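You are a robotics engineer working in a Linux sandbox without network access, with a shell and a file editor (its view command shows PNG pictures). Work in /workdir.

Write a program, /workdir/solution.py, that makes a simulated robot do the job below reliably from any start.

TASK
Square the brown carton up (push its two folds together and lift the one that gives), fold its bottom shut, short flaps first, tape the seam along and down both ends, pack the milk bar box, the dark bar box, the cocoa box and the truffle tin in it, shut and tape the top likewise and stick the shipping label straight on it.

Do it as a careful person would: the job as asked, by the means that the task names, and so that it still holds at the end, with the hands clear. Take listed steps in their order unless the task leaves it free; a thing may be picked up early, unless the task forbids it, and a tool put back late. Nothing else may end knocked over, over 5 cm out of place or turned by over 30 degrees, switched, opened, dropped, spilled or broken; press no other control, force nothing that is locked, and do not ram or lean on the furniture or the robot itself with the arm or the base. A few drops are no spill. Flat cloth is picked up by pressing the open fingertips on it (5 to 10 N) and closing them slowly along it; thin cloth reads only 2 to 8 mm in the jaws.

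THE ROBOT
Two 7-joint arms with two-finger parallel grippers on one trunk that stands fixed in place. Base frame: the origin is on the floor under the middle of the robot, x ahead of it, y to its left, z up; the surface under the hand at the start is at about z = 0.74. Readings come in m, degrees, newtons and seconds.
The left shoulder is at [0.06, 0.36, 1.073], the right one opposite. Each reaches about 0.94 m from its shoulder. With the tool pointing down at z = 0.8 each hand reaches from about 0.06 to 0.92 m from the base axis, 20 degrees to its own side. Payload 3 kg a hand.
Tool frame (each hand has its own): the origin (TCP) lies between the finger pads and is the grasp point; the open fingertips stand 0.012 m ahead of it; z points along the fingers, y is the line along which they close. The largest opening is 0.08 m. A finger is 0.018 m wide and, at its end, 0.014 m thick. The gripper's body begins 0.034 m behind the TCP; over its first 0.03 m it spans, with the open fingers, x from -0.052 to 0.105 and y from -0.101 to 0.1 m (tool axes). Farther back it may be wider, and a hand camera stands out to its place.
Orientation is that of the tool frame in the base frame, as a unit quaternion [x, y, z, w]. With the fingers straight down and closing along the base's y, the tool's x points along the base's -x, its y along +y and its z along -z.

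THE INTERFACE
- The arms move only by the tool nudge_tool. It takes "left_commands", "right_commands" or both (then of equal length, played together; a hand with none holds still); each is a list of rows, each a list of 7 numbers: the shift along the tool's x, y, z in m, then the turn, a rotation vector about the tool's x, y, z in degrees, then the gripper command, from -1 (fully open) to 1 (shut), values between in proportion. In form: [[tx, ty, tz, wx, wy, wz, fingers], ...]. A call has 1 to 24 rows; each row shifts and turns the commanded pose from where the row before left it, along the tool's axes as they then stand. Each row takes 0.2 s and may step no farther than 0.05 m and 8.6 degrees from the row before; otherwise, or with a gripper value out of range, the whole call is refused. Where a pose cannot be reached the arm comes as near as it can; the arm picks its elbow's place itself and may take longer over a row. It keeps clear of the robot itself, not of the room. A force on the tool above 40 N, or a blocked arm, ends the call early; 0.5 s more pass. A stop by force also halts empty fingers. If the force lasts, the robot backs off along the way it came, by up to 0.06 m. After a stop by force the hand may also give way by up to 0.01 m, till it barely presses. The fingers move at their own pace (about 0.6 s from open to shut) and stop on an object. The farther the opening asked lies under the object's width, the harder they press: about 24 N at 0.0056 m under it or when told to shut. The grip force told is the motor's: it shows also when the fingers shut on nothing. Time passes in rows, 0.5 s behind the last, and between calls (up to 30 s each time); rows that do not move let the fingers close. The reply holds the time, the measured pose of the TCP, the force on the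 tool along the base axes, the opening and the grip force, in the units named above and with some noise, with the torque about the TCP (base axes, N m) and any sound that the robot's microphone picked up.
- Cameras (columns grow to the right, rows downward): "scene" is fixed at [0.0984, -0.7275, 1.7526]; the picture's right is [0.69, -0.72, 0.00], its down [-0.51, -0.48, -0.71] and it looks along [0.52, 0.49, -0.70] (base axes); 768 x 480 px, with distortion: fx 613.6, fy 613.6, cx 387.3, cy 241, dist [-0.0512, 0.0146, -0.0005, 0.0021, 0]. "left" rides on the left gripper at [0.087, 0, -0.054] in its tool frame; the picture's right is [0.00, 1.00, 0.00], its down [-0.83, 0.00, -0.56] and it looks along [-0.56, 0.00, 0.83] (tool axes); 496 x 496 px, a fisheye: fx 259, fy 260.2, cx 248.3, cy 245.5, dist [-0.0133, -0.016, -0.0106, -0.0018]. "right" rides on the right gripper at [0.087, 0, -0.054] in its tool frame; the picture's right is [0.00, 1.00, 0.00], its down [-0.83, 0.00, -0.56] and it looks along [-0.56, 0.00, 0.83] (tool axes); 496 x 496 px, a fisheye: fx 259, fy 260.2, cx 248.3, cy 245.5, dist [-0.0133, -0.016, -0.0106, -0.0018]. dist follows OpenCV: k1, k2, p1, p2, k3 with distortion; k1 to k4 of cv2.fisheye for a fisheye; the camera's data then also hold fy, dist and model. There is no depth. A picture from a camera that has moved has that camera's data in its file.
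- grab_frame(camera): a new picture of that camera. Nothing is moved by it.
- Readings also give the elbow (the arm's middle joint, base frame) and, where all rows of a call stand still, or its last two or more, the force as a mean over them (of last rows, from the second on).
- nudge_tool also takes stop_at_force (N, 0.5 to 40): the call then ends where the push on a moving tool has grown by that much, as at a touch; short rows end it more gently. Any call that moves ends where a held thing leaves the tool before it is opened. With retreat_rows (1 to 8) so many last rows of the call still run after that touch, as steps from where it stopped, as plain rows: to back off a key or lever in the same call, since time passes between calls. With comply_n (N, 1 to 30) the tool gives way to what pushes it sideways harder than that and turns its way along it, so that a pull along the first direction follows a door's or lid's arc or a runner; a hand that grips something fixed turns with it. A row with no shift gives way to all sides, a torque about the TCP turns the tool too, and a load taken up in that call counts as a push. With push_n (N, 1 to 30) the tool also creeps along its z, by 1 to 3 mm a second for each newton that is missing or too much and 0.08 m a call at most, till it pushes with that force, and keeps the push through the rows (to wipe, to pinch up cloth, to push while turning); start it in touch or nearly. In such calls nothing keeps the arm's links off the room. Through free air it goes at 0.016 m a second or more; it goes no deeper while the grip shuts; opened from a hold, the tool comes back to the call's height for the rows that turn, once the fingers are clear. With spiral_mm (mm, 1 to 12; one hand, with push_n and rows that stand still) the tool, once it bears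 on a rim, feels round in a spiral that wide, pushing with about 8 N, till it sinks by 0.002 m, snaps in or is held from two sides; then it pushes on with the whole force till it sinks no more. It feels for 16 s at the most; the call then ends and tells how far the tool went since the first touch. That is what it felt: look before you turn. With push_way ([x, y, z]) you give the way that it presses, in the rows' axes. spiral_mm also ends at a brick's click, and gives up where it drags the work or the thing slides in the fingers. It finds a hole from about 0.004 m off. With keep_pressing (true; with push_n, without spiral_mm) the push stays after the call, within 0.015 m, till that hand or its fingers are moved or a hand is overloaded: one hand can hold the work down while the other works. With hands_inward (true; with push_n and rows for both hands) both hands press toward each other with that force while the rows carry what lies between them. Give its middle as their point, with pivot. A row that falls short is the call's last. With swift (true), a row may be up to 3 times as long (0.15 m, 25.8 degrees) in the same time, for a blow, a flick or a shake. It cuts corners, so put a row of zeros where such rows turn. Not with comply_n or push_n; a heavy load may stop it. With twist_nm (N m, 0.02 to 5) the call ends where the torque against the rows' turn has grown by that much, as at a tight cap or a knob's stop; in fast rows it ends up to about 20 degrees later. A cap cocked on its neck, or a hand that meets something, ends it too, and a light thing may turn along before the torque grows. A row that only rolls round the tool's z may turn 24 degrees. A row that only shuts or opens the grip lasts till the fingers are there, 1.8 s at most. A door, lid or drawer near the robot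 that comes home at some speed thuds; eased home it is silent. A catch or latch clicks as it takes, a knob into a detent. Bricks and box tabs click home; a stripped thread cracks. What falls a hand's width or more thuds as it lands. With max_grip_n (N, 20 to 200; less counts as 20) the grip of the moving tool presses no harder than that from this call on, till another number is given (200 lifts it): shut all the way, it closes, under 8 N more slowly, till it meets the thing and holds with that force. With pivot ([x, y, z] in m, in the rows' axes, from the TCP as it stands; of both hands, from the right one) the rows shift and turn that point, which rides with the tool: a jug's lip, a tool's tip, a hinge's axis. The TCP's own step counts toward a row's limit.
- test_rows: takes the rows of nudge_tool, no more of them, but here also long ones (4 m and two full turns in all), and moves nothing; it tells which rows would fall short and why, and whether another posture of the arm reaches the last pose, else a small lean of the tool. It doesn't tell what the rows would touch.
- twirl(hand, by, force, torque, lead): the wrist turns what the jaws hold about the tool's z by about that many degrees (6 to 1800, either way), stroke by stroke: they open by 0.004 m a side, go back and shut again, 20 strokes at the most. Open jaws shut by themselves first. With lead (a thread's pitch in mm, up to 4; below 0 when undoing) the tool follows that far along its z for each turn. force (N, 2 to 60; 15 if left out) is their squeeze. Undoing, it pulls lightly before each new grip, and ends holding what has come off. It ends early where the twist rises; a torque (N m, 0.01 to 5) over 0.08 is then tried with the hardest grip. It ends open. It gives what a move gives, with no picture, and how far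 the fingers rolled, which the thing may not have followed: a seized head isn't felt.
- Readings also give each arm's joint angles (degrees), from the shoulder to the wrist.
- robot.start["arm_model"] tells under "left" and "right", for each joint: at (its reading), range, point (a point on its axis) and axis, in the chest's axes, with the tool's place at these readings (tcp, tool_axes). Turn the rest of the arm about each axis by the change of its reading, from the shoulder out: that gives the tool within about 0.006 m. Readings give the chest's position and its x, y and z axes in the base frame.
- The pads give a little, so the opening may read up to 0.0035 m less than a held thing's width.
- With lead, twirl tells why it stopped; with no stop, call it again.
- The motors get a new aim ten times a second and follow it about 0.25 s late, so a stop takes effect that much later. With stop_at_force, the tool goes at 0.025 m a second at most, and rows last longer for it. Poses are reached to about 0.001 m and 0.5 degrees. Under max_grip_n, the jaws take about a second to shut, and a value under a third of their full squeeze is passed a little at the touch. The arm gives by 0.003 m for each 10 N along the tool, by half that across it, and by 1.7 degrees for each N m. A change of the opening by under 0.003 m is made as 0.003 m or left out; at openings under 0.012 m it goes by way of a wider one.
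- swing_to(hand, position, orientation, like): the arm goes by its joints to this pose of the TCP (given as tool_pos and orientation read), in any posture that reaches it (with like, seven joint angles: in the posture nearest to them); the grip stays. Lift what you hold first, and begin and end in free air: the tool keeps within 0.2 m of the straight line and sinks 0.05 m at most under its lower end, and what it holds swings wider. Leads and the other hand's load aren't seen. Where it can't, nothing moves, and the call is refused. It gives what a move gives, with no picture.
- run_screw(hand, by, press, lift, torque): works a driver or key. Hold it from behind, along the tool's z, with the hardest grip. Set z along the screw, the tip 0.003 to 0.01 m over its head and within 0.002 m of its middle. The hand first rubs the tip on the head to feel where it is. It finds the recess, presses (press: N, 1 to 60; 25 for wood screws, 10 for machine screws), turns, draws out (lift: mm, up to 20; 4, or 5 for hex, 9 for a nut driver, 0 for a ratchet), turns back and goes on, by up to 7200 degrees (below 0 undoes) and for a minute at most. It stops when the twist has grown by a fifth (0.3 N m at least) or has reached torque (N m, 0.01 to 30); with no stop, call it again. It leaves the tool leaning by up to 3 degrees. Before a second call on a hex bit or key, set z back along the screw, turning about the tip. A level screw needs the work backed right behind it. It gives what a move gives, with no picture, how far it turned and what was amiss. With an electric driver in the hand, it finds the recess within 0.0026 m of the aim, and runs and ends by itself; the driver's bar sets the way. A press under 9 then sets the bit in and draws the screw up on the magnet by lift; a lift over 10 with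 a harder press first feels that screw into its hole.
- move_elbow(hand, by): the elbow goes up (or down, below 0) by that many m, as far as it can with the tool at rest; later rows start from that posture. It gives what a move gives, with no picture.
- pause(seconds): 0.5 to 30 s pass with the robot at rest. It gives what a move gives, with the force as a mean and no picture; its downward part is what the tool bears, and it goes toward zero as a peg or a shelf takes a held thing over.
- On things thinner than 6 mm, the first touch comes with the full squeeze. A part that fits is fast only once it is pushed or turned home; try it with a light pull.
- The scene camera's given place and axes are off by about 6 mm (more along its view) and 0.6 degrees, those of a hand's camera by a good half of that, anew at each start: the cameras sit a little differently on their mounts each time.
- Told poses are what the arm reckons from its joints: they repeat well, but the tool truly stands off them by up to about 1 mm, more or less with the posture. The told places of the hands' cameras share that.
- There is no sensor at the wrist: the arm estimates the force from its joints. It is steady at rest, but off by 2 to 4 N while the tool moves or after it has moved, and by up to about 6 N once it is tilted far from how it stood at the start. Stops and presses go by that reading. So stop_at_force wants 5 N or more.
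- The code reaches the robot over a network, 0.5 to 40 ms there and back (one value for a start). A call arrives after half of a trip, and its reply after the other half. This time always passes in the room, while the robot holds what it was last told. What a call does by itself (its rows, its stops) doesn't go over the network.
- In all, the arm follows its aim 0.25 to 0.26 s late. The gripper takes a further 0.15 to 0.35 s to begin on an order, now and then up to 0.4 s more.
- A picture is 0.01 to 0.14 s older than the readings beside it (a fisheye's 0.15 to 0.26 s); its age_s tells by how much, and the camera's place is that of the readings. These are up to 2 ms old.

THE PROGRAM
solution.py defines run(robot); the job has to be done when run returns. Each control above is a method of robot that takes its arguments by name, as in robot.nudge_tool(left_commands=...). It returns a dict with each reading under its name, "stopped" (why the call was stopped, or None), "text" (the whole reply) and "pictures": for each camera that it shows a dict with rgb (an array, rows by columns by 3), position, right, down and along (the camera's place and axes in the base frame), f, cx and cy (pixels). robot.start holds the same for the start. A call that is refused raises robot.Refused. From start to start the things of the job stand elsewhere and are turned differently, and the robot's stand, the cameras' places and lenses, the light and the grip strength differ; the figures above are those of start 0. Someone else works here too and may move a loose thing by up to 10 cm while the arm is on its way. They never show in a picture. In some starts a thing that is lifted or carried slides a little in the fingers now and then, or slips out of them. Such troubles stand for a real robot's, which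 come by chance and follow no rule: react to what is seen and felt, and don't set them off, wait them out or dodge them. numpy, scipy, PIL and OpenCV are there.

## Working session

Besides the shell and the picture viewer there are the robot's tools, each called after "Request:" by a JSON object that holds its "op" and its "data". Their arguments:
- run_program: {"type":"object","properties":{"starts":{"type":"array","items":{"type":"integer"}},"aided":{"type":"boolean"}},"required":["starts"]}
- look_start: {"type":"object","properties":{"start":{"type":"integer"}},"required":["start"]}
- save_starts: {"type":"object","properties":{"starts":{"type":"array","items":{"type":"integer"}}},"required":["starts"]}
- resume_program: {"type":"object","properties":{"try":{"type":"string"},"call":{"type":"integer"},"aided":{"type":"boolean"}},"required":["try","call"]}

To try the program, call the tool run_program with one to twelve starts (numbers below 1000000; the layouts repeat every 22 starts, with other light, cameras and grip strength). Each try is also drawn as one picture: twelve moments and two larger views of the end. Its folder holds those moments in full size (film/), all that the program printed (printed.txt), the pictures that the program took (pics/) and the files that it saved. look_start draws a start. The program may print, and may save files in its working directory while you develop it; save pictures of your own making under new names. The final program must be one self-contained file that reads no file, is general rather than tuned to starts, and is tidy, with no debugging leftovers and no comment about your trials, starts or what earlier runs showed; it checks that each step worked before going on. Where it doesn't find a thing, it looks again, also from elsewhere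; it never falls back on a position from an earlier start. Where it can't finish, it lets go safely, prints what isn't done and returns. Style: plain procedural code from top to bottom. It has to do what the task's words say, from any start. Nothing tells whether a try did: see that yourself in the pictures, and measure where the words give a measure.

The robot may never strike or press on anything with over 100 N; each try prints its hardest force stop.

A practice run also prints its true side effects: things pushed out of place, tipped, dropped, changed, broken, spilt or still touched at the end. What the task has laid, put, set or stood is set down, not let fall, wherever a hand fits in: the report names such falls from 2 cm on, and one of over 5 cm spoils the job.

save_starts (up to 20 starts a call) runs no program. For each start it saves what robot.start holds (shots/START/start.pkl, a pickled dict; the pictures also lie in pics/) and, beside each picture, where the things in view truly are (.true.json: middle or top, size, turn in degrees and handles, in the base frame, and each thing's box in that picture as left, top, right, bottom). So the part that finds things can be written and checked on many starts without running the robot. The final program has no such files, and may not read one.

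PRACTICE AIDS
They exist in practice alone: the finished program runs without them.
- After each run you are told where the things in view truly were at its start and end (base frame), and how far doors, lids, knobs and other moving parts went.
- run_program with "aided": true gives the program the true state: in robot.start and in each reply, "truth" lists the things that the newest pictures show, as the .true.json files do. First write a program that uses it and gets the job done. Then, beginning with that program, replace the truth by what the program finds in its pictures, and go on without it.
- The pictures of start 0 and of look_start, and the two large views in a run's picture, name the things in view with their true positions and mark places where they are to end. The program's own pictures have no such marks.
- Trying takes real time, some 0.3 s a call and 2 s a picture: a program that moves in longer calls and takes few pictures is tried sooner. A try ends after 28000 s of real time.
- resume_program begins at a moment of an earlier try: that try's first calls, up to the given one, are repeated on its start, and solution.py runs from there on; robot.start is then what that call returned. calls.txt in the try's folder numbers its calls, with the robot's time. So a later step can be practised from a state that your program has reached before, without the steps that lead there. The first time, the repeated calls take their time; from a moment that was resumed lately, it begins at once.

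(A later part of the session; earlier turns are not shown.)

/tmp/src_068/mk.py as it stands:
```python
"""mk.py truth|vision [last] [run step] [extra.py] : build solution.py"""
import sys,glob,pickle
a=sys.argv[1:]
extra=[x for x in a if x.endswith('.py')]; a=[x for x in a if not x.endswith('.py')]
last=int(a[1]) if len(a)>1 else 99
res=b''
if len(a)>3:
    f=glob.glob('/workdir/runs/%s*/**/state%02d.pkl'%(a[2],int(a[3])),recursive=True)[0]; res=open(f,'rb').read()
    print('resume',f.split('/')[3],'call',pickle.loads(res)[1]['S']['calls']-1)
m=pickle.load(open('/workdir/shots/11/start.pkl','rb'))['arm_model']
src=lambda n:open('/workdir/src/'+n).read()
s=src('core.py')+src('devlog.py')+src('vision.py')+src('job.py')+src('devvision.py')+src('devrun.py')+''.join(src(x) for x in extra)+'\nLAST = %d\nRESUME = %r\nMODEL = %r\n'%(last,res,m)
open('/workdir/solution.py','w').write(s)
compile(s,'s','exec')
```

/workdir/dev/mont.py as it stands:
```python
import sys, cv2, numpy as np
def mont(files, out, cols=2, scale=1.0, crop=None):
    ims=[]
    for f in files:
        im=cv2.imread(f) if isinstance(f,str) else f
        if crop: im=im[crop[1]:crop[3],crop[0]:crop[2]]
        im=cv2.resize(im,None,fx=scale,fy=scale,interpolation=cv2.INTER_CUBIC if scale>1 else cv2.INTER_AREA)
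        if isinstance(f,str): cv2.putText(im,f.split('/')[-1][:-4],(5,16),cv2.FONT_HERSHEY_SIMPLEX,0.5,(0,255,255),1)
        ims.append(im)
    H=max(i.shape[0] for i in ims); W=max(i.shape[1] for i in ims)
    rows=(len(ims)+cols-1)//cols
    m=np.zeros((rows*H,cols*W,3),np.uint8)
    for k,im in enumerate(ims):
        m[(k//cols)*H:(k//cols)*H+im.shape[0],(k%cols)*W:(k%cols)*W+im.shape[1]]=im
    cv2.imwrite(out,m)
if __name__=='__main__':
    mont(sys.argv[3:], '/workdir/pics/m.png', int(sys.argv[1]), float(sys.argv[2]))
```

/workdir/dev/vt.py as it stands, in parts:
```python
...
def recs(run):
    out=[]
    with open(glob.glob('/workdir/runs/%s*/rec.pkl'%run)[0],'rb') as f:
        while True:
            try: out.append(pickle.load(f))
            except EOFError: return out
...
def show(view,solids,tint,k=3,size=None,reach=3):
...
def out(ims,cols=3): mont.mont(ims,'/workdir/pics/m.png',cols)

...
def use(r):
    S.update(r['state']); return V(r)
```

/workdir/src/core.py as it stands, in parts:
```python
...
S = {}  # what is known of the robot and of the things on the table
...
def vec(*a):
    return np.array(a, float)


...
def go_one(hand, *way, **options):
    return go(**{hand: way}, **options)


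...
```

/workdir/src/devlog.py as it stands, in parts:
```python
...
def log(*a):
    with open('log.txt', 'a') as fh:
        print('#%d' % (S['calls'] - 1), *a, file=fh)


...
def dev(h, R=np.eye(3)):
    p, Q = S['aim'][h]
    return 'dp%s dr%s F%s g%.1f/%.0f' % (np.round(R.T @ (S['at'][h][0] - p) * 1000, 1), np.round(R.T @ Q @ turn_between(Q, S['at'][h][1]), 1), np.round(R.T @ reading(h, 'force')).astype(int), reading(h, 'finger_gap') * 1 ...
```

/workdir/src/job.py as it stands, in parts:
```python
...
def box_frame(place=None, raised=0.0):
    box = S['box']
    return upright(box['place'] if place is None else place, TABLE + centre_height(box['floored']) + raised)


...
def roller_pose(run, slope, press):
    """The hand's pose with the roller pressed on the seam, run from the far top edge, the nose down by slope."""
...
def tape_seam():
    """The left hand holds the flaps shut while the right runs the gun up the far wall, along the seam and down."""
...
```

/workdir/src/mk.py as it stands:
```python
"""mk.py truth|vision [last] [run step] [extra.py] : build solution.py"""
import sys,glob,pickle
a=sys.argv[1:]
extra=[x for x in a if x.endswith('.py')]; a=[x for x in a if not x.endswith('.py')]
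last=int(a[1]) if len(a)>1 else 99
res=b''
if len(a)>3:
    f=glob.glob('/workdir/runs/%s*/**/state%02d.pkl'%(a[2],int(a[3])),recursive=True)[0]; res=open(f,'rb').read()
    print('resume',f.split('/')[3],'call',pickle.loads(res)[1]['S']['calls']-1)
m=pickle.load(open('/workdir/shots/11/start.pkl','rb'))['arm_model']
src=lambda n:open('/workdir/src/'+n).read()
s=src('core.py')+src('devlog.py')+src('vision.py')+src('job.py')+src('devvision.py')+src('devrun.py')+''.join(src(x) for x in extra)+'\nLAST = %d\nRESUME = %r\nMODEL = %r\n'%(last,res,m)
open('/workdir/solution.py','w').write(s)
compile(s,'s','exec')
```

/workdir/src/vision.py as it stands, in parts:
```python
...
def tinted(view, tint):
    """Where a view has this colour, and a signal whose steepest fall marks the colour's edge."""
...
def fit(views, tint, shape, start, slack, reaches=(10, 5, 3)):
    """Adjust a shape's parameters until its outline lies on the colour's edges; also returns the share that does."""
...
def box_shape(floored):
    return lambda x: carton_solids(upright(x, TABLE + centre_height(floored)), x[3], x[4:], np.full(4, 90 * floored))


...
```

View /workdir/runs/074_start12/film.png

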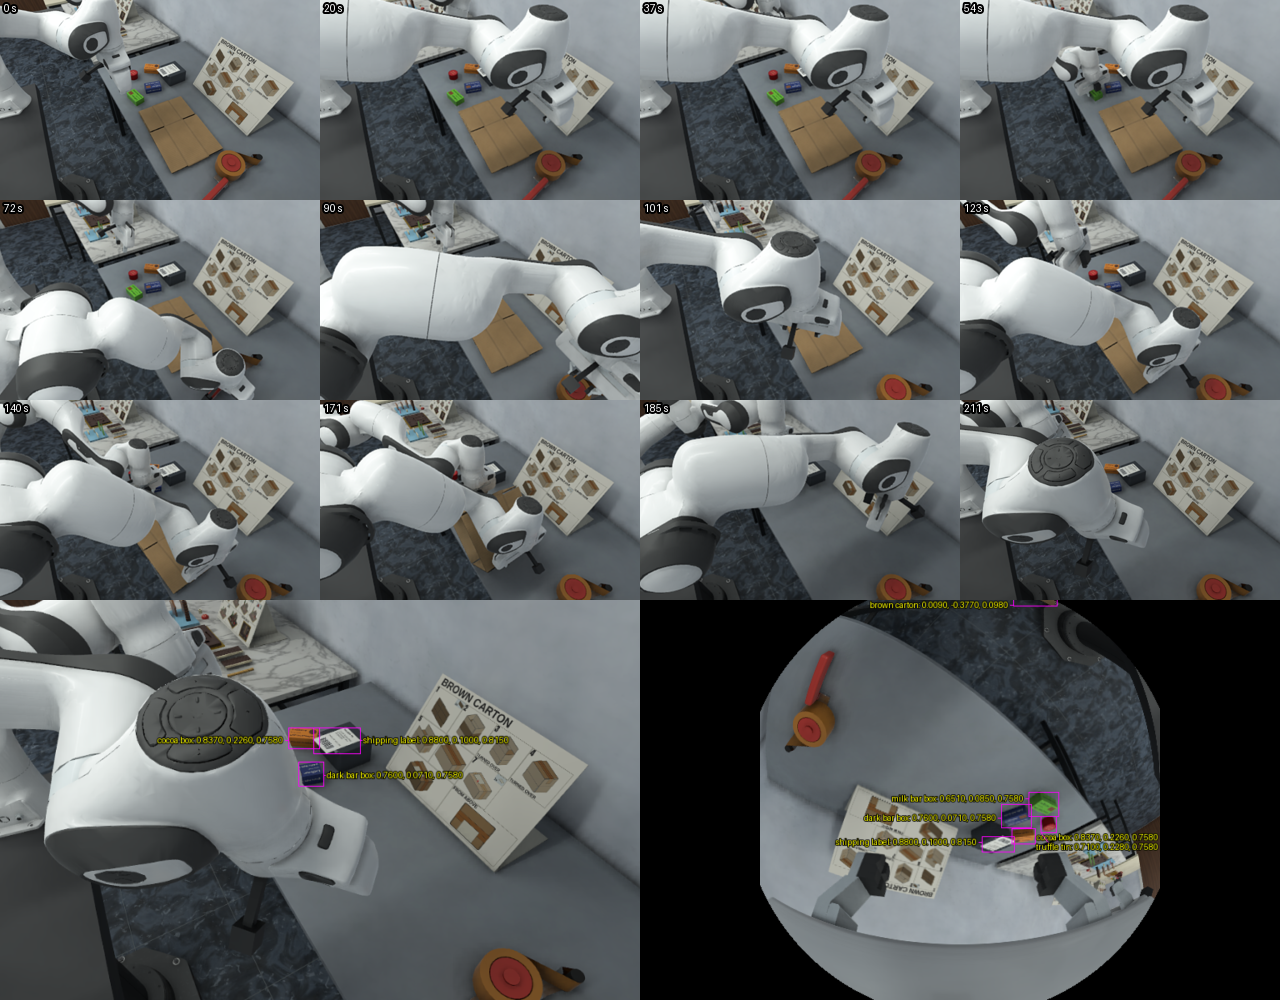

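```bash
cd /workdir && grep -h "^#179" runs/074_start16/log.txt | grep -o "'red t.*"; cat > /tmp/t34.py <<'E'
exec(open('/workdir/dev/vt.py').read())
run,a,b=sys.argv[1],int(sys.argv[2]),int(sys.argv[3]); k=int(sys.argv[4]) if len(sys.argv)>4 else 400
ims=[]
for r in recs(run):
    if a<=r['call']<=b:
        im=r['rgb'][:,:,::-1].copy(); cv2.putText(im,'%s %d'%(r['hand'],r['call']),(5,20),0,0.7,(0,255,0),2); ims.append(cv2.resize(im,(k,k)))
out(ims[:12],1200//k)
E
python3 /tmp/t34.py 074_start16 190 210
```

```text
'red t': ([0.929, -0.432, 0.767], -99.0, 176)}
```

View /workdir/pics/m.png

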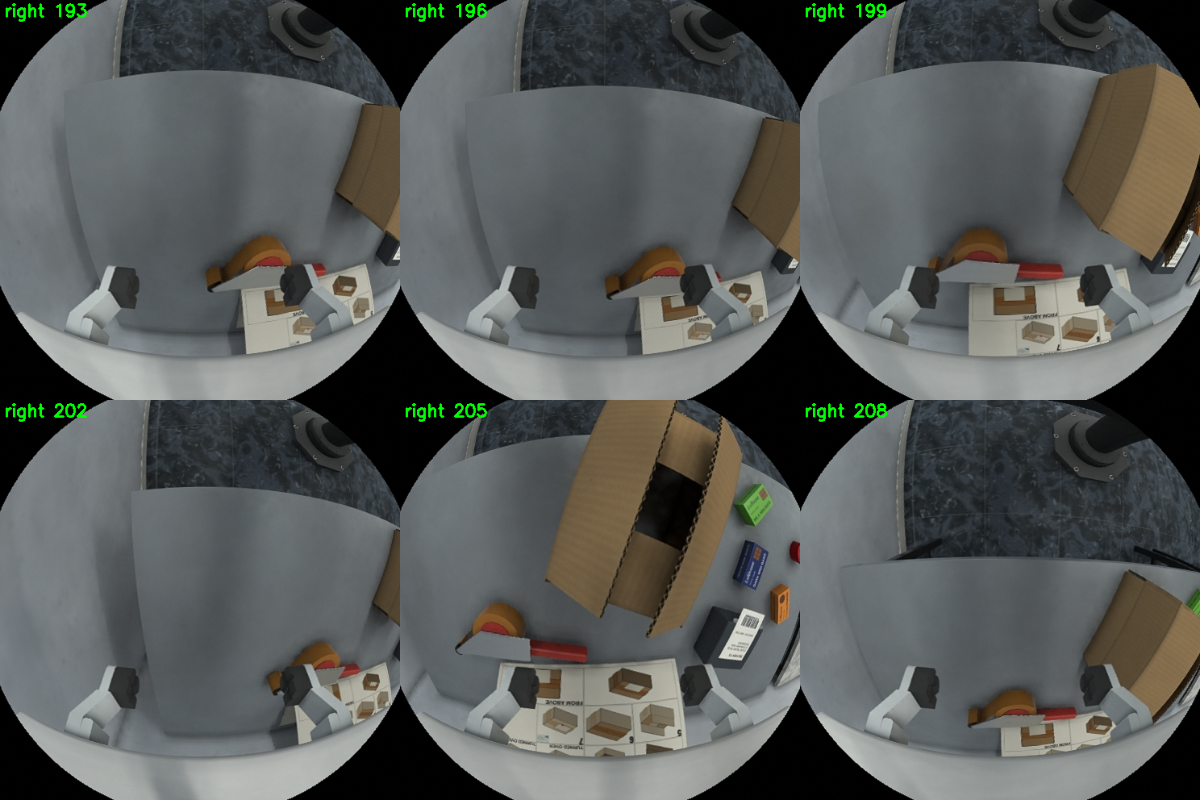

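```bash
cd /workdir && f(){ echo "--- $1"; awk -v a=$2 -v b=$3 '{n=substr($1,2)+0; if(n>=a&&n<=b) print}' runs/074_start$1/log.txt | grep -v "MOVED brown\|>> stopped\|^#[0-9]* dp\[" | sed "s/K[BT]=.*'brown': ([^)]*),//; s/expect:23 < go:184 < //; s/a move was stopped.*//" | cut -c1-260; }; f 4 30 70; f 11 415 460; f 15 30 60; grep -h "sits" runs/074*/log.txt | tr '\n' ';'; for s in 4 13 15; do n=$(grep "TROUBLE.*tape_seam" runs/074_start$s/log.txt | head -1 | cut -d' ' -f1 | tr -d '#'); f $s $n $((n+30)); done
```

```text
--- 4
#38 TROUBLE go_one:194 < set_down:747 < move_good:1467 < <genexpr>:1491 < make_room:1491 < attempt:1660 
#39  'milk ': ([0.613, 0.117, 0.758], 86.0, 0), 'dark ': ([0.792, 0.14, 0.758], -97.0, 0), 'cocoa': ([0.836, 0.32, 0.758], -147.0, 0), 'truff': ([0.641, 0.265, 0.758], -91.0, 0), 'red t': ([0.813, -0.493, 0.769], 6.0, 0)}
#49 lying (0.692 -0.068 10) e(0.0 0.9 -0.3) q1.00 a2
#53 astray []
#57 gun (0.812 -0.493 7) e(-1.5 -0.3 0.7) q0.97 face 1
#61 gun hover [ 2.1 -1.2 -0.2] q0.97
#63 gun grip dp[-0.1  0.2 -0.9] dr[-0.  -0.   0.1] F[ 0  0 -1] g21.8/45
--- 11
#423 >> heard: thud
#423 TROUBLE go_one:194 < travel:220 < stow:1512 < pack:1545 < attempt:1660 
#424  'milk ': ([0.678, -0.218, 0.765], 53.0, 0), 'dark ': ([0.585, -0.151, 0.765], 54.0, 0), 'cocoa': ([0.634, -0.181, 0.762], -127.0, 0), 'truff': ([0.61, 0.134, 0.758], 38.0, 0), 'red t': ([0.821, -0.593, 0.769], -14.0, 0)}
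#434 box (0.642 -0.169 -37) e(-0.6 -0.1 -0.1) q0.88 a93 [-44 -45 -27 -39] true a87 [-44, -44, -29, -39]
#437 inside truffle tin ['0.159', '0.094', '0.190', '0.001'] [0.61, 0.134, 0.758] 0
#454 placed truffle tin True -0.5 dp[0.4 0.1 0.6] dr[-0.2 -0.1  0.6] F[-2  2 -1] g56.3/23 [0.637, -0.177, 0.798] 0
#454 held off [2.9 0.1 0.3] tilt 0 true 0
#459 inside truffle tin ['0.156', '0.086', '0.073', '0.113'] [0.637, -0.177, 0.798] 0
--- 15
#36 TROUBLE rise:725 < take_good:1450 < move_good:1465 < <genexpr>:1491 < make_room:1491 < attempt:1660 
#37  'milk ': ([0.611, -0.058, 0.758], 167.0, 0), 'dark ': ([0.629, 0.101, 0.758], 88.0, 0), 'cocoa': ([0.759, 0.147, 0.758], 29.0, 0), 'truff': ([0.753, 0.037, 0.758], 132.0, 0), 'red t': ([0.832, -0.585, 0.769], -9.0, 0)}
#47 lying (0.732 -0.247 -15) e(-0.5 1.3 -0.0) q1.00 a1
#51 move milk bar box [  0.609  -0.056 166.717] -> [  0.604   0.222 166.717]
#231 sits [ 0.1 -2.1 -1.5] q0.81;#542 sits [-0.9 -2.1 -1.4] q0.82;#199 sits [-0.3  1.6 -0.5] q0.81;#536 sits [-0.8  2.4 -0.3] q0.83;#230 sits [-0.5  0.7 -2.8] q0.81;#582 sits [ 0.3 -0.5 -4.1] q0.85;#221 sits [ 3.3  0.3 -0.3] q0.82;#529 sits [ -5.2 -24.4  -4.4] q0.92;#567 sits [ 2.5  0.5 -2.7] q0.82;#183 sits [-1.9 -1.3 -1.2] q0.85;#493 sits [-2.7 -0.8 -1.5] q0.82;#183 sits [ 1.3  1.3 -0.9] q0.84;#491 sits [ 1.8  2.2 -0.4] q0.78;#204 sits [-0.9  0.7 -0.7] q0.80;#514 sits [-1.1 -1.2 -0.9] q0.82;#216 sits [-0.7  0.6 -0.8] q0.83;#529 sits [-0.  -0.1 -0.7] q0.80;#212 sits [ 1.2 -1.  -3.5] q0.83;#515 sits [ 0.4 -0.7 -1.1] q0.83;#613 sits [ 0.2 -1.  -1.3] q0.83;#209 sits [ 0.7 -1.7 -0.9] q0.80;#516 sits [ 1.1 -1.4 -1.3] q0.82;#615 sits [-1.5 -0.8 -1.2] q0.80;--- 4
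#563 >> heard: thud
#563 TROUBLE go_one:194 < set_down:747 < lay_gun:1115 < tape_seam:1218 < attempt:1660 
#564  'milk ': ([0.735, -0.235, 0.765], 70.0, 0), 'dark ': ([0.627, -0.194, 0.765], 71.0, 0), 'cocoa': ([0.682, -0.21, 0.761], 71.0, 0), 'truff': ([0.685, -0.205, 0.798], 46.0, 0), 'red t': ([0.75, -0.58, 0.769], 66.0, 178)}
#569 swing left [ 0.537 -0.051  1.099] [-13  16  59 104 -16  60   6] [ 40   8   0 105   0  58  -4]
#575 box (0.685 -0.198 -19) e(-1.2 1.5 -0.7) q0.93 a92 [86 83 87 88] true a88 [90, 90, 90, 90]
#579    face 1 [   0.671   -0.755 -113.223] 0.00
#579 gun (0.749 -0.581 66) e(0.7 -1.5 -1.2) q0.96 face -1
#583 gun hover [-0.9  1.9  1.2] q0.93
#585 gun grip dp[-0.4 -1.2  0.4] dr[-0.2  0.   0.1] F[1 1 0] g21.8/44
#588 hang [ 0.856 -0.647  1.065] dir [ 0.189  0.189 -0.964] tilt 79 yaw 3.0 handle-tcp 45.7 age 0 dp[0. 0. 0.] dr[0. 0. 0.] F[ 1 -4 -8] g21.8/44
#591 hang [ 0.561 -0.65   0.774] dir [ 0.983  0.18  -0.021] tilt 2 yaw 0.0 handle-tcp 48.6 age 0 dp[-0.6 -4.1  2.6] dr[-1.1 -0.3 -0.2] F[-1  1 -1] g21.8/44
--- 13
#532 >> heard: thud
#532 TROUBLE go_one:194 < take_gun:1108 < tape_seam:1168 < attempt:1660 
#533 KB=90 KT=51 FT=44 LT=89 LW=87 RB=90 RT=89 {'milk ': ([0.733, -0.237, 0.765], -109.0, 0), 'dark ': ([0.628, -0.197, 0.765], 73.0, 0), 'cocoa': ([0.682, -0.213, 0.761], 73.0, 0), 'truff': ([0.684, -0.207, 0.798], -104.0, 0), 'red t': ([0.73, -0.749, 0.789],
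#543 box (0.685 -0.198 -18) e(-2.3 0.4 -0.5) q0.92 a92 [83 80 54 44] true a87 [89, 89, 51, 44]
#547    face 1 [   0.551   -0.774 -175.469] 0.00
#547 gun (0.729 -0.764 4) e(-0.0 0.3 -1.6) q0.95 face -1
#551 gun hover [1.  2.2 1.4] q0.93
#553 gun grip dp[-2.5 -0.1  0. ] dr[-0.1  0.2 -0.3] F[ 1 -1  1] g22.0/21
#556 hang [ 0.856 -0.647  1.063] dir [ 0.346  0.178 -0.921] tilt 70 yaw -1.0 handle-tcp 49.7 age 0 dp[0. 0. 0.] dr[0. 0. 0.] F[ 0 -1 -3] g22.0/21
#559 hang [ 0.561 -0.647  0.773] dir [ 0.984  0.178 -0.021] tilt 1 yaw 0.0 handle-tcp 54.5 age 0 dp[-0.5 -0.9  2.3] dr[-0.1 -0.2  0.2] F[ 1 -2 -1] g22.0/21
--- 15
#529 sits [ -5.2 -24.4  -4.4] q0.92
#529 TROUBLE expect:23 < check_gun:1130 < tape_seam:1176 < attempt:1660 the tape gun has slid in the jaws
#530  'milk ': ([0.735, -0.232, 0.765], -110.0, 0), 'dark ': ([0.626, -0.197, 0.765], 72.0, 0), 'cocoa': ([0.683, -0.212, 0.761], -109.0, 0), 'truff': ([0.684, -0.206, 0.798], 62.0, 0), 'red t': ([0.855, -0.223, 0.947], 5.0, 95)}
#548 box (0.684 -0.196 -19) e(-2.1 1.9 0.2) q0.92 a93 [85 80 54 45] true a88 [89, 89, 51, 45]
#552 gun (0.832 -0.585 -10) e(-1.7 -0.1 -0.1) q0.97 face 1
#556 gun hover [ 2.1 -1.7 -0.3] q0.96
#558 gun grip dp[-0.1  0.6 -0.3] dr[ 0.  -0.2  0.1] F[ 0 -1  0] g21.8/35
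```

```bash
cd /workdir && cat > dev/lg.sh <<'E'
#!/bin/bash
# lg.sh run_start a b
echo "--- $1"; awk -v a=$2 -v b=$3 '{n=substr($1,2)+0; if(n>=a&&n<=b) print}' /workdir/runs/$1/log.txt | grep -v "MOVED brown\|>> stopped" | sed "s/{'.*//; s/expect:23 < go:184 < //; s/a move was stopped.*: the/: the/" | cut -c1-${4:-200}
E
chmod +x dev/lg.sh; dev/lg.sh 074_start1 140 225; dev/lg.sh 074_start6 140 290;  dev/lg.sh 074_start15 620 700
```

```text
--- 074_start1
#152 box (0.686 -0.199 -18) e(0.2 0.8 -0.1) q0.86 a89 [  0   2 -28 -32] true a89 [0, 0, -29, -29]
#152 === step 4 folding the short bottom flaps t=256
#156 >> left hand out of reach, approached as far as the arm can: row 12 (row 12: the arm would meet the other arm; short by 0.006 m and 0.0 degrees)
#162 swing right [ 0.539 -0.345  1.159] [-105   42  121  124  -33   75  -16] [  0 -17   0 126   6  66 -47]
#167 box (0.686 -0.200 -19) e(-0.4 0.5 -0.5) q0.84 a90 [ 65  65 -29 -31] true a89 [65, 68, -29, -29]
#167 === step 5 folding the long bottom flaps t=288
#186 box (0.679 -0.227 -19) e(-0.1 2.5 -0.6) q0.73 a89 [82 79 33 47] true a89 [88, 86, 32, 47]
#186 TROUBLE expect:23 < fold_long_flaps:1011 < attempt:1660 a long flap stands up
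#186 dp[-0.8 -0.5  0.6] dr[ 0.  -0.  -0.3] F[-1 -1 -1] g80.0/0 [10  9 32 97 -5 66 -1] dp[0.2 0.2 0.1] dr[0.2 0.1 0.4] F[0 1 0] g80.0/0 [ -9 -18   8 126   9  66 -49]
#187 KB=32 KT=-0 FB=47 FT=5 LB=88 LT=-0 LW=89 RB=86 
#196 box (0.679 -0.227 -18) e(-0.2 2.1 -0.4) q0.80 a89 [80 78 33 47] true a89 [88, 86, 32, 47]
#213 box (0.679 -0.229 -19) e(0.5 1.3 -0.7) q0.79 a89 [81 80 50 52] true a89 [88, 88, 49, 52]
#213 === step 6 taping the bottom t=368
#217 gun (0.790 -0.602 31) e(-0.8 -1.5 0.5) q0.95 face 1
#221 gun hover [ 2.8  0.3 -0.4] q0.95
#223 gun grip dp[-0.8 -0.4  0.9] dr[0.2 0.1 0.1] F[-1  0  0] g22.0/22
--- 074_start6
#151 box NOT SEEN q0.36
#157 box (0.685 -0.201 -18) e(-0.3 -0.1 0.5) q0.81 a88 [  0   1 -33 -30] true a88 [0, 0, -29, -29]
#157 === step 4 folding the short bottom flaps t=254
#167 swing right [ 0.538 -0.347  1.159] [-102   46  120  123  -37   77  -13] [  0 -18   0 126   6  66 -47]
#172 box (0.685 -0.201 -18) e(-0.5 0.0 -0.6) q0.87 a90 [ 65  65 -28 -30] true a90 [64, 68, -29, -29]
#172 === step 5 folding the long bottom flaps t=287
#191 box (0.683 -0.208 -18) e(-0.8 0.1 0.3) q0.91 a89 [82 78 47 47] true a88 [88, 88, 47, 47]
#191 === step 6 taping the bottom t=322
#195 gun (0.759 -0.631 0) e(-1.2 -1.6 0.3) q0.95 face 1
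#199 gun hover [ 1.8 -0.6 -0.2] q0.96
#201 gun grip dp[-0.3 -1.1  0.1] dr[ 0.1  0.  -0.2] F[-1  1  1] g21.9/30
#209 sits [ 0.7 -1.7 -0.9] q0.80
#213 hold dp[-0.8 -1.   5.9] dr[-0.3  0.2 -0. ] F[ 0 -1 10] g30.5/1
#215 gun off [-0.   0.7 -0.3] [ 0.5  0.1 -0.2] g21.9
#227 side hold dp[-0.9  0.1 10. ] dr[-0.2  0.   0.1] F[-4 -2 17] g60.2/0
#237 LIMIT right [-11, -16, 32, 171, 143, 75, -63]
#243 gun off [ 0.7  0.9 -0.1] [ 0.4  0.4 -0.2] g21.9
#249 >> heard: snap
#249 cut 50.0 heard: snap 6 6 6 2 2 2 2 2 2 2 4 4 4 4 4 2 2 2
#263 gun (0.761 -0.632 1) e(-1.9 -1.6 0.5) q0.96 face 1
#266 swing left [ 0.536 -0.062  1.159] [-17  19  68  96 -19  69   8] [41  8  0 96  0 66 -3]
#272 box (0.684 -0.209 -17) e(-0.5 -0.1 -0.3) q0.94 a89 [91 82 88 86] true a88 [90, 90, 90, 90]
#274 === step 7 turning the carton over t=455
#278 clamp dp[ 1.3  4.9 -1.6] dr[-0.1  0.   0.1] F[1 3 1] g79.9/0 dp[-0.8 -2.9  0.7] dr[ 0.  -0.  -0.1] F[-4 -8  4] g79.9/0
--- 074_start15
#622 gun (0.833 -0.586 -9) e(-1.3 0.2 0.5) q0.97 face 1
#625 swing left [ 0.538 -0.049  1.099] [-11  15  56 104 -14  59   4] [ 40   8   0 105   0  57  -4]
#631 box (0.685 -0.196 -19) e(-1.7 1.4 -0.2) q0.92 a93 [86 86 88 89] true a88 [90, 90, 90, 90]
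#633 === step 17 sticking the label on t=1010
#637 label (0.855 -0.004 1) e(-2.5 0.4 -0.4) q1.00
#638 swing left [ 0.725 -0.005  1.015] [ 47  29 -22 100 -58  15  -5] [ 69  37 -47 104 -23   6 -27]
#644 TROUBLE set_jaws:204 < take_label:1571 < stick_label:1582 < attempt:1660 : the force on the tool passed its limit at 40 N (the readings are from after the stop); the commanded pose is now the mea
#644 dp[0. 0. 0.] dr[0. 0. 0.] F[1 1 1] g0.4/36 [ 50  66 -36  76 -19   2 -23] dp[ 0.1 -0.2  1. ] dr[-0.1 -0.  -0. ] F[ 2 -2 -2] g80.0/0 [ -6 -16   5 133   8  57 -49]
#645 KT=90 FT=90 LT=90 LW=88 RT=90 
#656 box (0.685 -0.196 -19) e(-1.5 1.5 -0.1) q0.92 a93 [86 82 88 89] true a88 [90, 90, 90, 90]
#660 label (0.862 -0.002 1) e(-2.1 0.8 -0.2) q1.00
#693 label [-0.004  0.001  0.497] q1.00 [0.694, -0.162, 0.845] -109.0 [0.845, 0.845]
#693 === step 18 end t=1119
```

```bash
cd /workdir && dev/lg.sh 074_start6 500 715; grep -h " cut " runs/074*/log.txt | cut -c1-120; python3 /tmp/t34.py 074_start6 148 157 400
```

```text
--- 074_start6
#501 gun (0.761 -0.632 1) e(-2.0 -1.5 0.5) q0.97 face 1
#505 gun hover [ 2.1 -0.7 -0.2] q0.95
#507 gun grip dp[-0.7 -0.3 -0.4] dr[ 0.  -0.2 -0.3] F[-1  0 -1] g21.9/31
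#511 swing right [ 0.731 -0.427  1.018] [-45  33  29 100  66  69  41] [-23  30   2  99  76  79  39]
#516 sits [ 1.1 -1.4 -1.3] q0.82
#520 hold dp[-0.4 -0.9  5.8] dr[-0.3 -0.2  0.1] F[-2  0 11] g30.8/1
#522 gun off [0.1 1.1 0.5] [0.6 0.6 0.8] g21.9
#540 side hold dp[-0.9 -0.5  9.5] dr[0.  0.  0.2] F[-6  1 19] g60.2/0
#555 gun off [ 2.1  0.9 -0.1] [ 2.9 -0.5  0.6] g21.9
#561 >> heard: snap
#561 cut 50.0 heard: snap 6 - 9 1 1 1 1 1 1 1 1 1 1 1 1 2 2 2
#575 gun (0.763 -0.476 3) e(-0.9 -2.1 0.4) q0.96 face 1
#578 swing left [ 0.537 -0.052  1.099] [-15  17  62 104 -18  60   7] [ 40   8   0 105   0  58  -4]
#584 box (0.685 -0.199 -18) e(-0.9 0.0 -0.3) q0.97 a92 [91 83 91 88] true a88 [90, 90, 90, 90]
#586 TROUBLE expect:23 < tape_seam:1221 < attempt:1660 the tape does not hold all along
#586 dp[-0.4  0.1  0.4] dr[0. 0. 0.] F[0 0 0] g79.9/0 [ 38   9   2 104   0  58  -4] dp[ 0.3 -0.4  0.6] dr[ 0.1  0.1 -0.2] F[0 1 0] g79.9/0 [ -8 -16   7 133   9  57 -50]
#587 KB=90 KT=90 FB=90 FT=90 LB=90 LT=90 LW=88 RT=90 
#596 box (0.685 -0.199 -18) e(-0.5 0.2 -0.3) q0.95 a92 [91 83 92 88] true a88 [90, 90, 90, 90]
#600 gun (0.763 -0.476 3) e(-0.9 -1.9 0.4) q0.96 face 1
#604 gun hover [ 2.1 -0.4 -0.3] q0.99
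#606 gun grip dp[ 1.1 -0.1 -0.5] dr[-0.1 -0.1 -0.1] F[-1 -1  1] g21.9/31
#615 sits [-1.5 -0.8 -1.2] q0.80
#619 hold dp[-0.5  0.7  5.5] dr[-0.  -0.1  0.2] F[-2  3 11] g30.0/1
#621 gun off [-2.4  1.7 -0.3] [-1.1 -0.1  0.2] g21.9
#632 side hold dp[-0.   0.7  9.6] dr[-0.3  0.1  0.1] F[-5  2 19] g59.9/1
#634 >> heard: snap
#647 gun off [-1.6  0.9 -0.3] [-1.8 -0.3  0.7] g21.9
#652 >> heard: snap
#652 cut 46.0 heard: ripheard: snap 6 6 6 1 1 1 1 1 1S 1 1 1 1 1 1 2 2 2
#666 gun (0.758 -0.476 3) e(-1.0 -1.4 0.4) q0.97 face 1
#669 swing left [ 0.539 -0.053  1.099] [-11  16  57 104 -15  59   5] [ 40   9   0 104   0  58  -4]
#675 box (0.685 -0.205 -16) e(-0.2 0.0 0.4) q0.95 a92 [87 83 86 88] true a88 [90, 90, 90, 90]
#677 === step 17 sticking the label on t=1095
#681 label (0.888 0.113 -13) e(0.1 -1.0 -0.2) q1.00
#715 label [-0.005  0.001 -0.505] q1.00 [0.69, -0.169, 0.845] -106.0 [0.845, 0.845]
#715 === step 18 end t=1176
#273 cut 50.0 heard: snap 6 9 12 2 2 2 2 2 2 2 4 4 4 4 4 2 2 2
#584 cut 50.0 heard: snap 9 9 9 4 4 4 4 4 4 4 4 4 4 4 4 4 4 4
#242 cut 50.0 heard: snap 6 6 6 4 4 4 4 4 4 4 4 6 6 6 6 6 6 6
#585 cut 54.0 heard: snap 6 6 6 4 4 4 4 4 4* 4 4 4 4 4 - 8 8 8
#271 cut 50.0 heard: snap 6 6 6 2 2 2 2 2 2 2 2 4 4 4 4 4 4 4
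#623 cut 50.0 heard: snap 9 9 12 1 1 1 1 1 1 1 1 1 2 2 2 2 2 2
#261 cut 50.0 heard: snap 6 6 6 1 1 2 2 2 2 2 2 2 2 2 2 2 4 4
#608 cut 50.0 heard: snap 6 6 6 2 2 2 2 2 2 2 2 2 4 4 4 4 4 4
#226 cut 50.0 heard: ripheard: ripheard: snap 6 6 6 6 6 6 6 6 6 6 6 6 6 6 7 4 4 4
#536 cut 50.0 heard: snap 6 6 6 6 6 6 6 6 6 6 6 7 7 7 7 4 4 4
#223 cut 50.0 heard: snap 6 6 6 2 2 2 2 2 2 2 2 2 2 2 2 4 4 4
#539 cut 54.0 heard: snap 6 6 6 2 2 2 2 2 2 2 4* 4 4 4 - 6 6 6
#246 cut 50.0 heard: snap 6 6 6 4 4 4 6 6 6 6 6 6 6 6 6 4 4 4
#560 cut 50.0 heard: snap 6 6 6 4 4 4 4 4 4 4 4 4 4* 4 - 4 4 4
#259 cut 50.0 heard: snap 6 6 6 6 6 6 6 6 6 6 6 6 6 6 6 4 6 6
#576 cut 50.0 heard: ripheard: ripheard: snap 6 6 6 4 4 4 4 4 4 4 4* 4 4 4 - 6 6 6
#250 cut 46.0 heard: snap 6 6 6 2 2 2 2 2 2 2 2 2 2 2 2 2 2 2
#556 cut 50.0 heard: snap 6 6 6 4 4 4 4 4 4 4 4 4 4 4 4 4 4 4
#651 cut 50.0 heard: ripheard: snap 6 6 6 1 1 1 1 1 1S 1 1 1 1 1 1 2 2 2
#249 cut 50.0 heard: snap 6 6 6 2 2 2 2 2 2 2 4 4 4 4 4 2 2 2
#561 cut 50.0 heard: snap 6 - 9 1 1 1 1 1 1 1 1 1 1 1 1 2 2 2
#652 cut 46.0 heard: ripheard: snap 6 6 6 1 1 1 1 1 1S 1 1 1 1 1 1 2 2 2
```

View /workdir/pics/m.png

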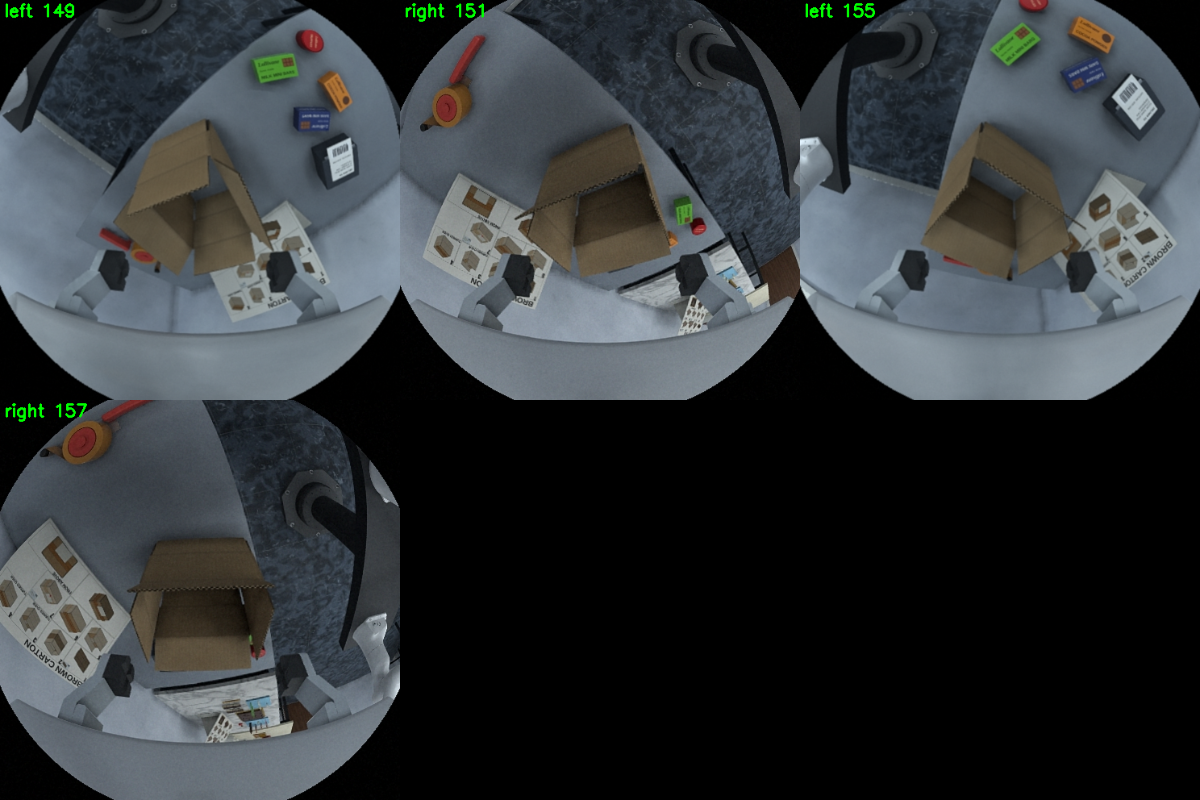

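```bash
cd /workdir && cat > /tmp/t35.py <<'E'
exec(open('/workdir/dev/vt.py').read())
rs=[r for r in recs('074_start6') if r['call'] in (149,151)]
vs=[use(r) for r in rs]; b=S['box']; print(b)
sh=box_shape(False); x=np.r_[b['place'],b['a'],b['flaps']]
print(fit(vs,'board',sh,x,vec(.02,.02,12,3,6,6,6,6)))
ims=[]
for v in vs: ims+=[show(v,sh(x),'board'),cv2.resize(cv2.cvtColor((tinted(v,'board')[0]*255).astype(np.uint8),cv2.COLOR_GRAY2BGR),(400,400))]
out(ims,4)
E
python3 /tmp/t35.py
cat > src/x4.py <<'E'


_go_one = go_one


def roll_on(stretch, start, end, slope, press, most, more):
    for trial in np.arange(press, most + 1e-4, more):
        S['heard'] = ''
        go_one('right', roller_pose(start, slope, trial), roller_pose(end, slope, trial), step=0.004)
        if stretch < 5 or stretch > 14: log('roll', stretch, '%.0f' % (trial * 1e3), S['heard'], dev('right', box_frame()[1]))
        S['bare'] -= set(range(stretch, stretch + S['heard'].count('rip')))
        if stretch not in S['bare']:
            S.setdefault('rolls', []).append('%.0f%s' % (trial * 1000, '*' * (S['heard'].count('rip') - 1) + 'S' * ('snap' in S['heard'])))
            return trial
    S.setdefault('rolls', []).append('-')
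    return press


def stick_label():
    S['bare'] = set(range(18))
    tape_seam()
E
python3 src/mk.py vision 99 074_start6 16 x4.py
```

```text
{'place': array([  0.685,  -0.2  , -18.   ]), 'a': 89, 'floored': False, 'flaps': array([ -0.554,   1.016, -28.912, -28.912])}
(array([  0.684,  -0.201, -18.039,  88.36 ,  -8.354,   1.118, -33.368, -30.272]), np.float64(0.40561224489795916))
resume 074_start6 call 497
```

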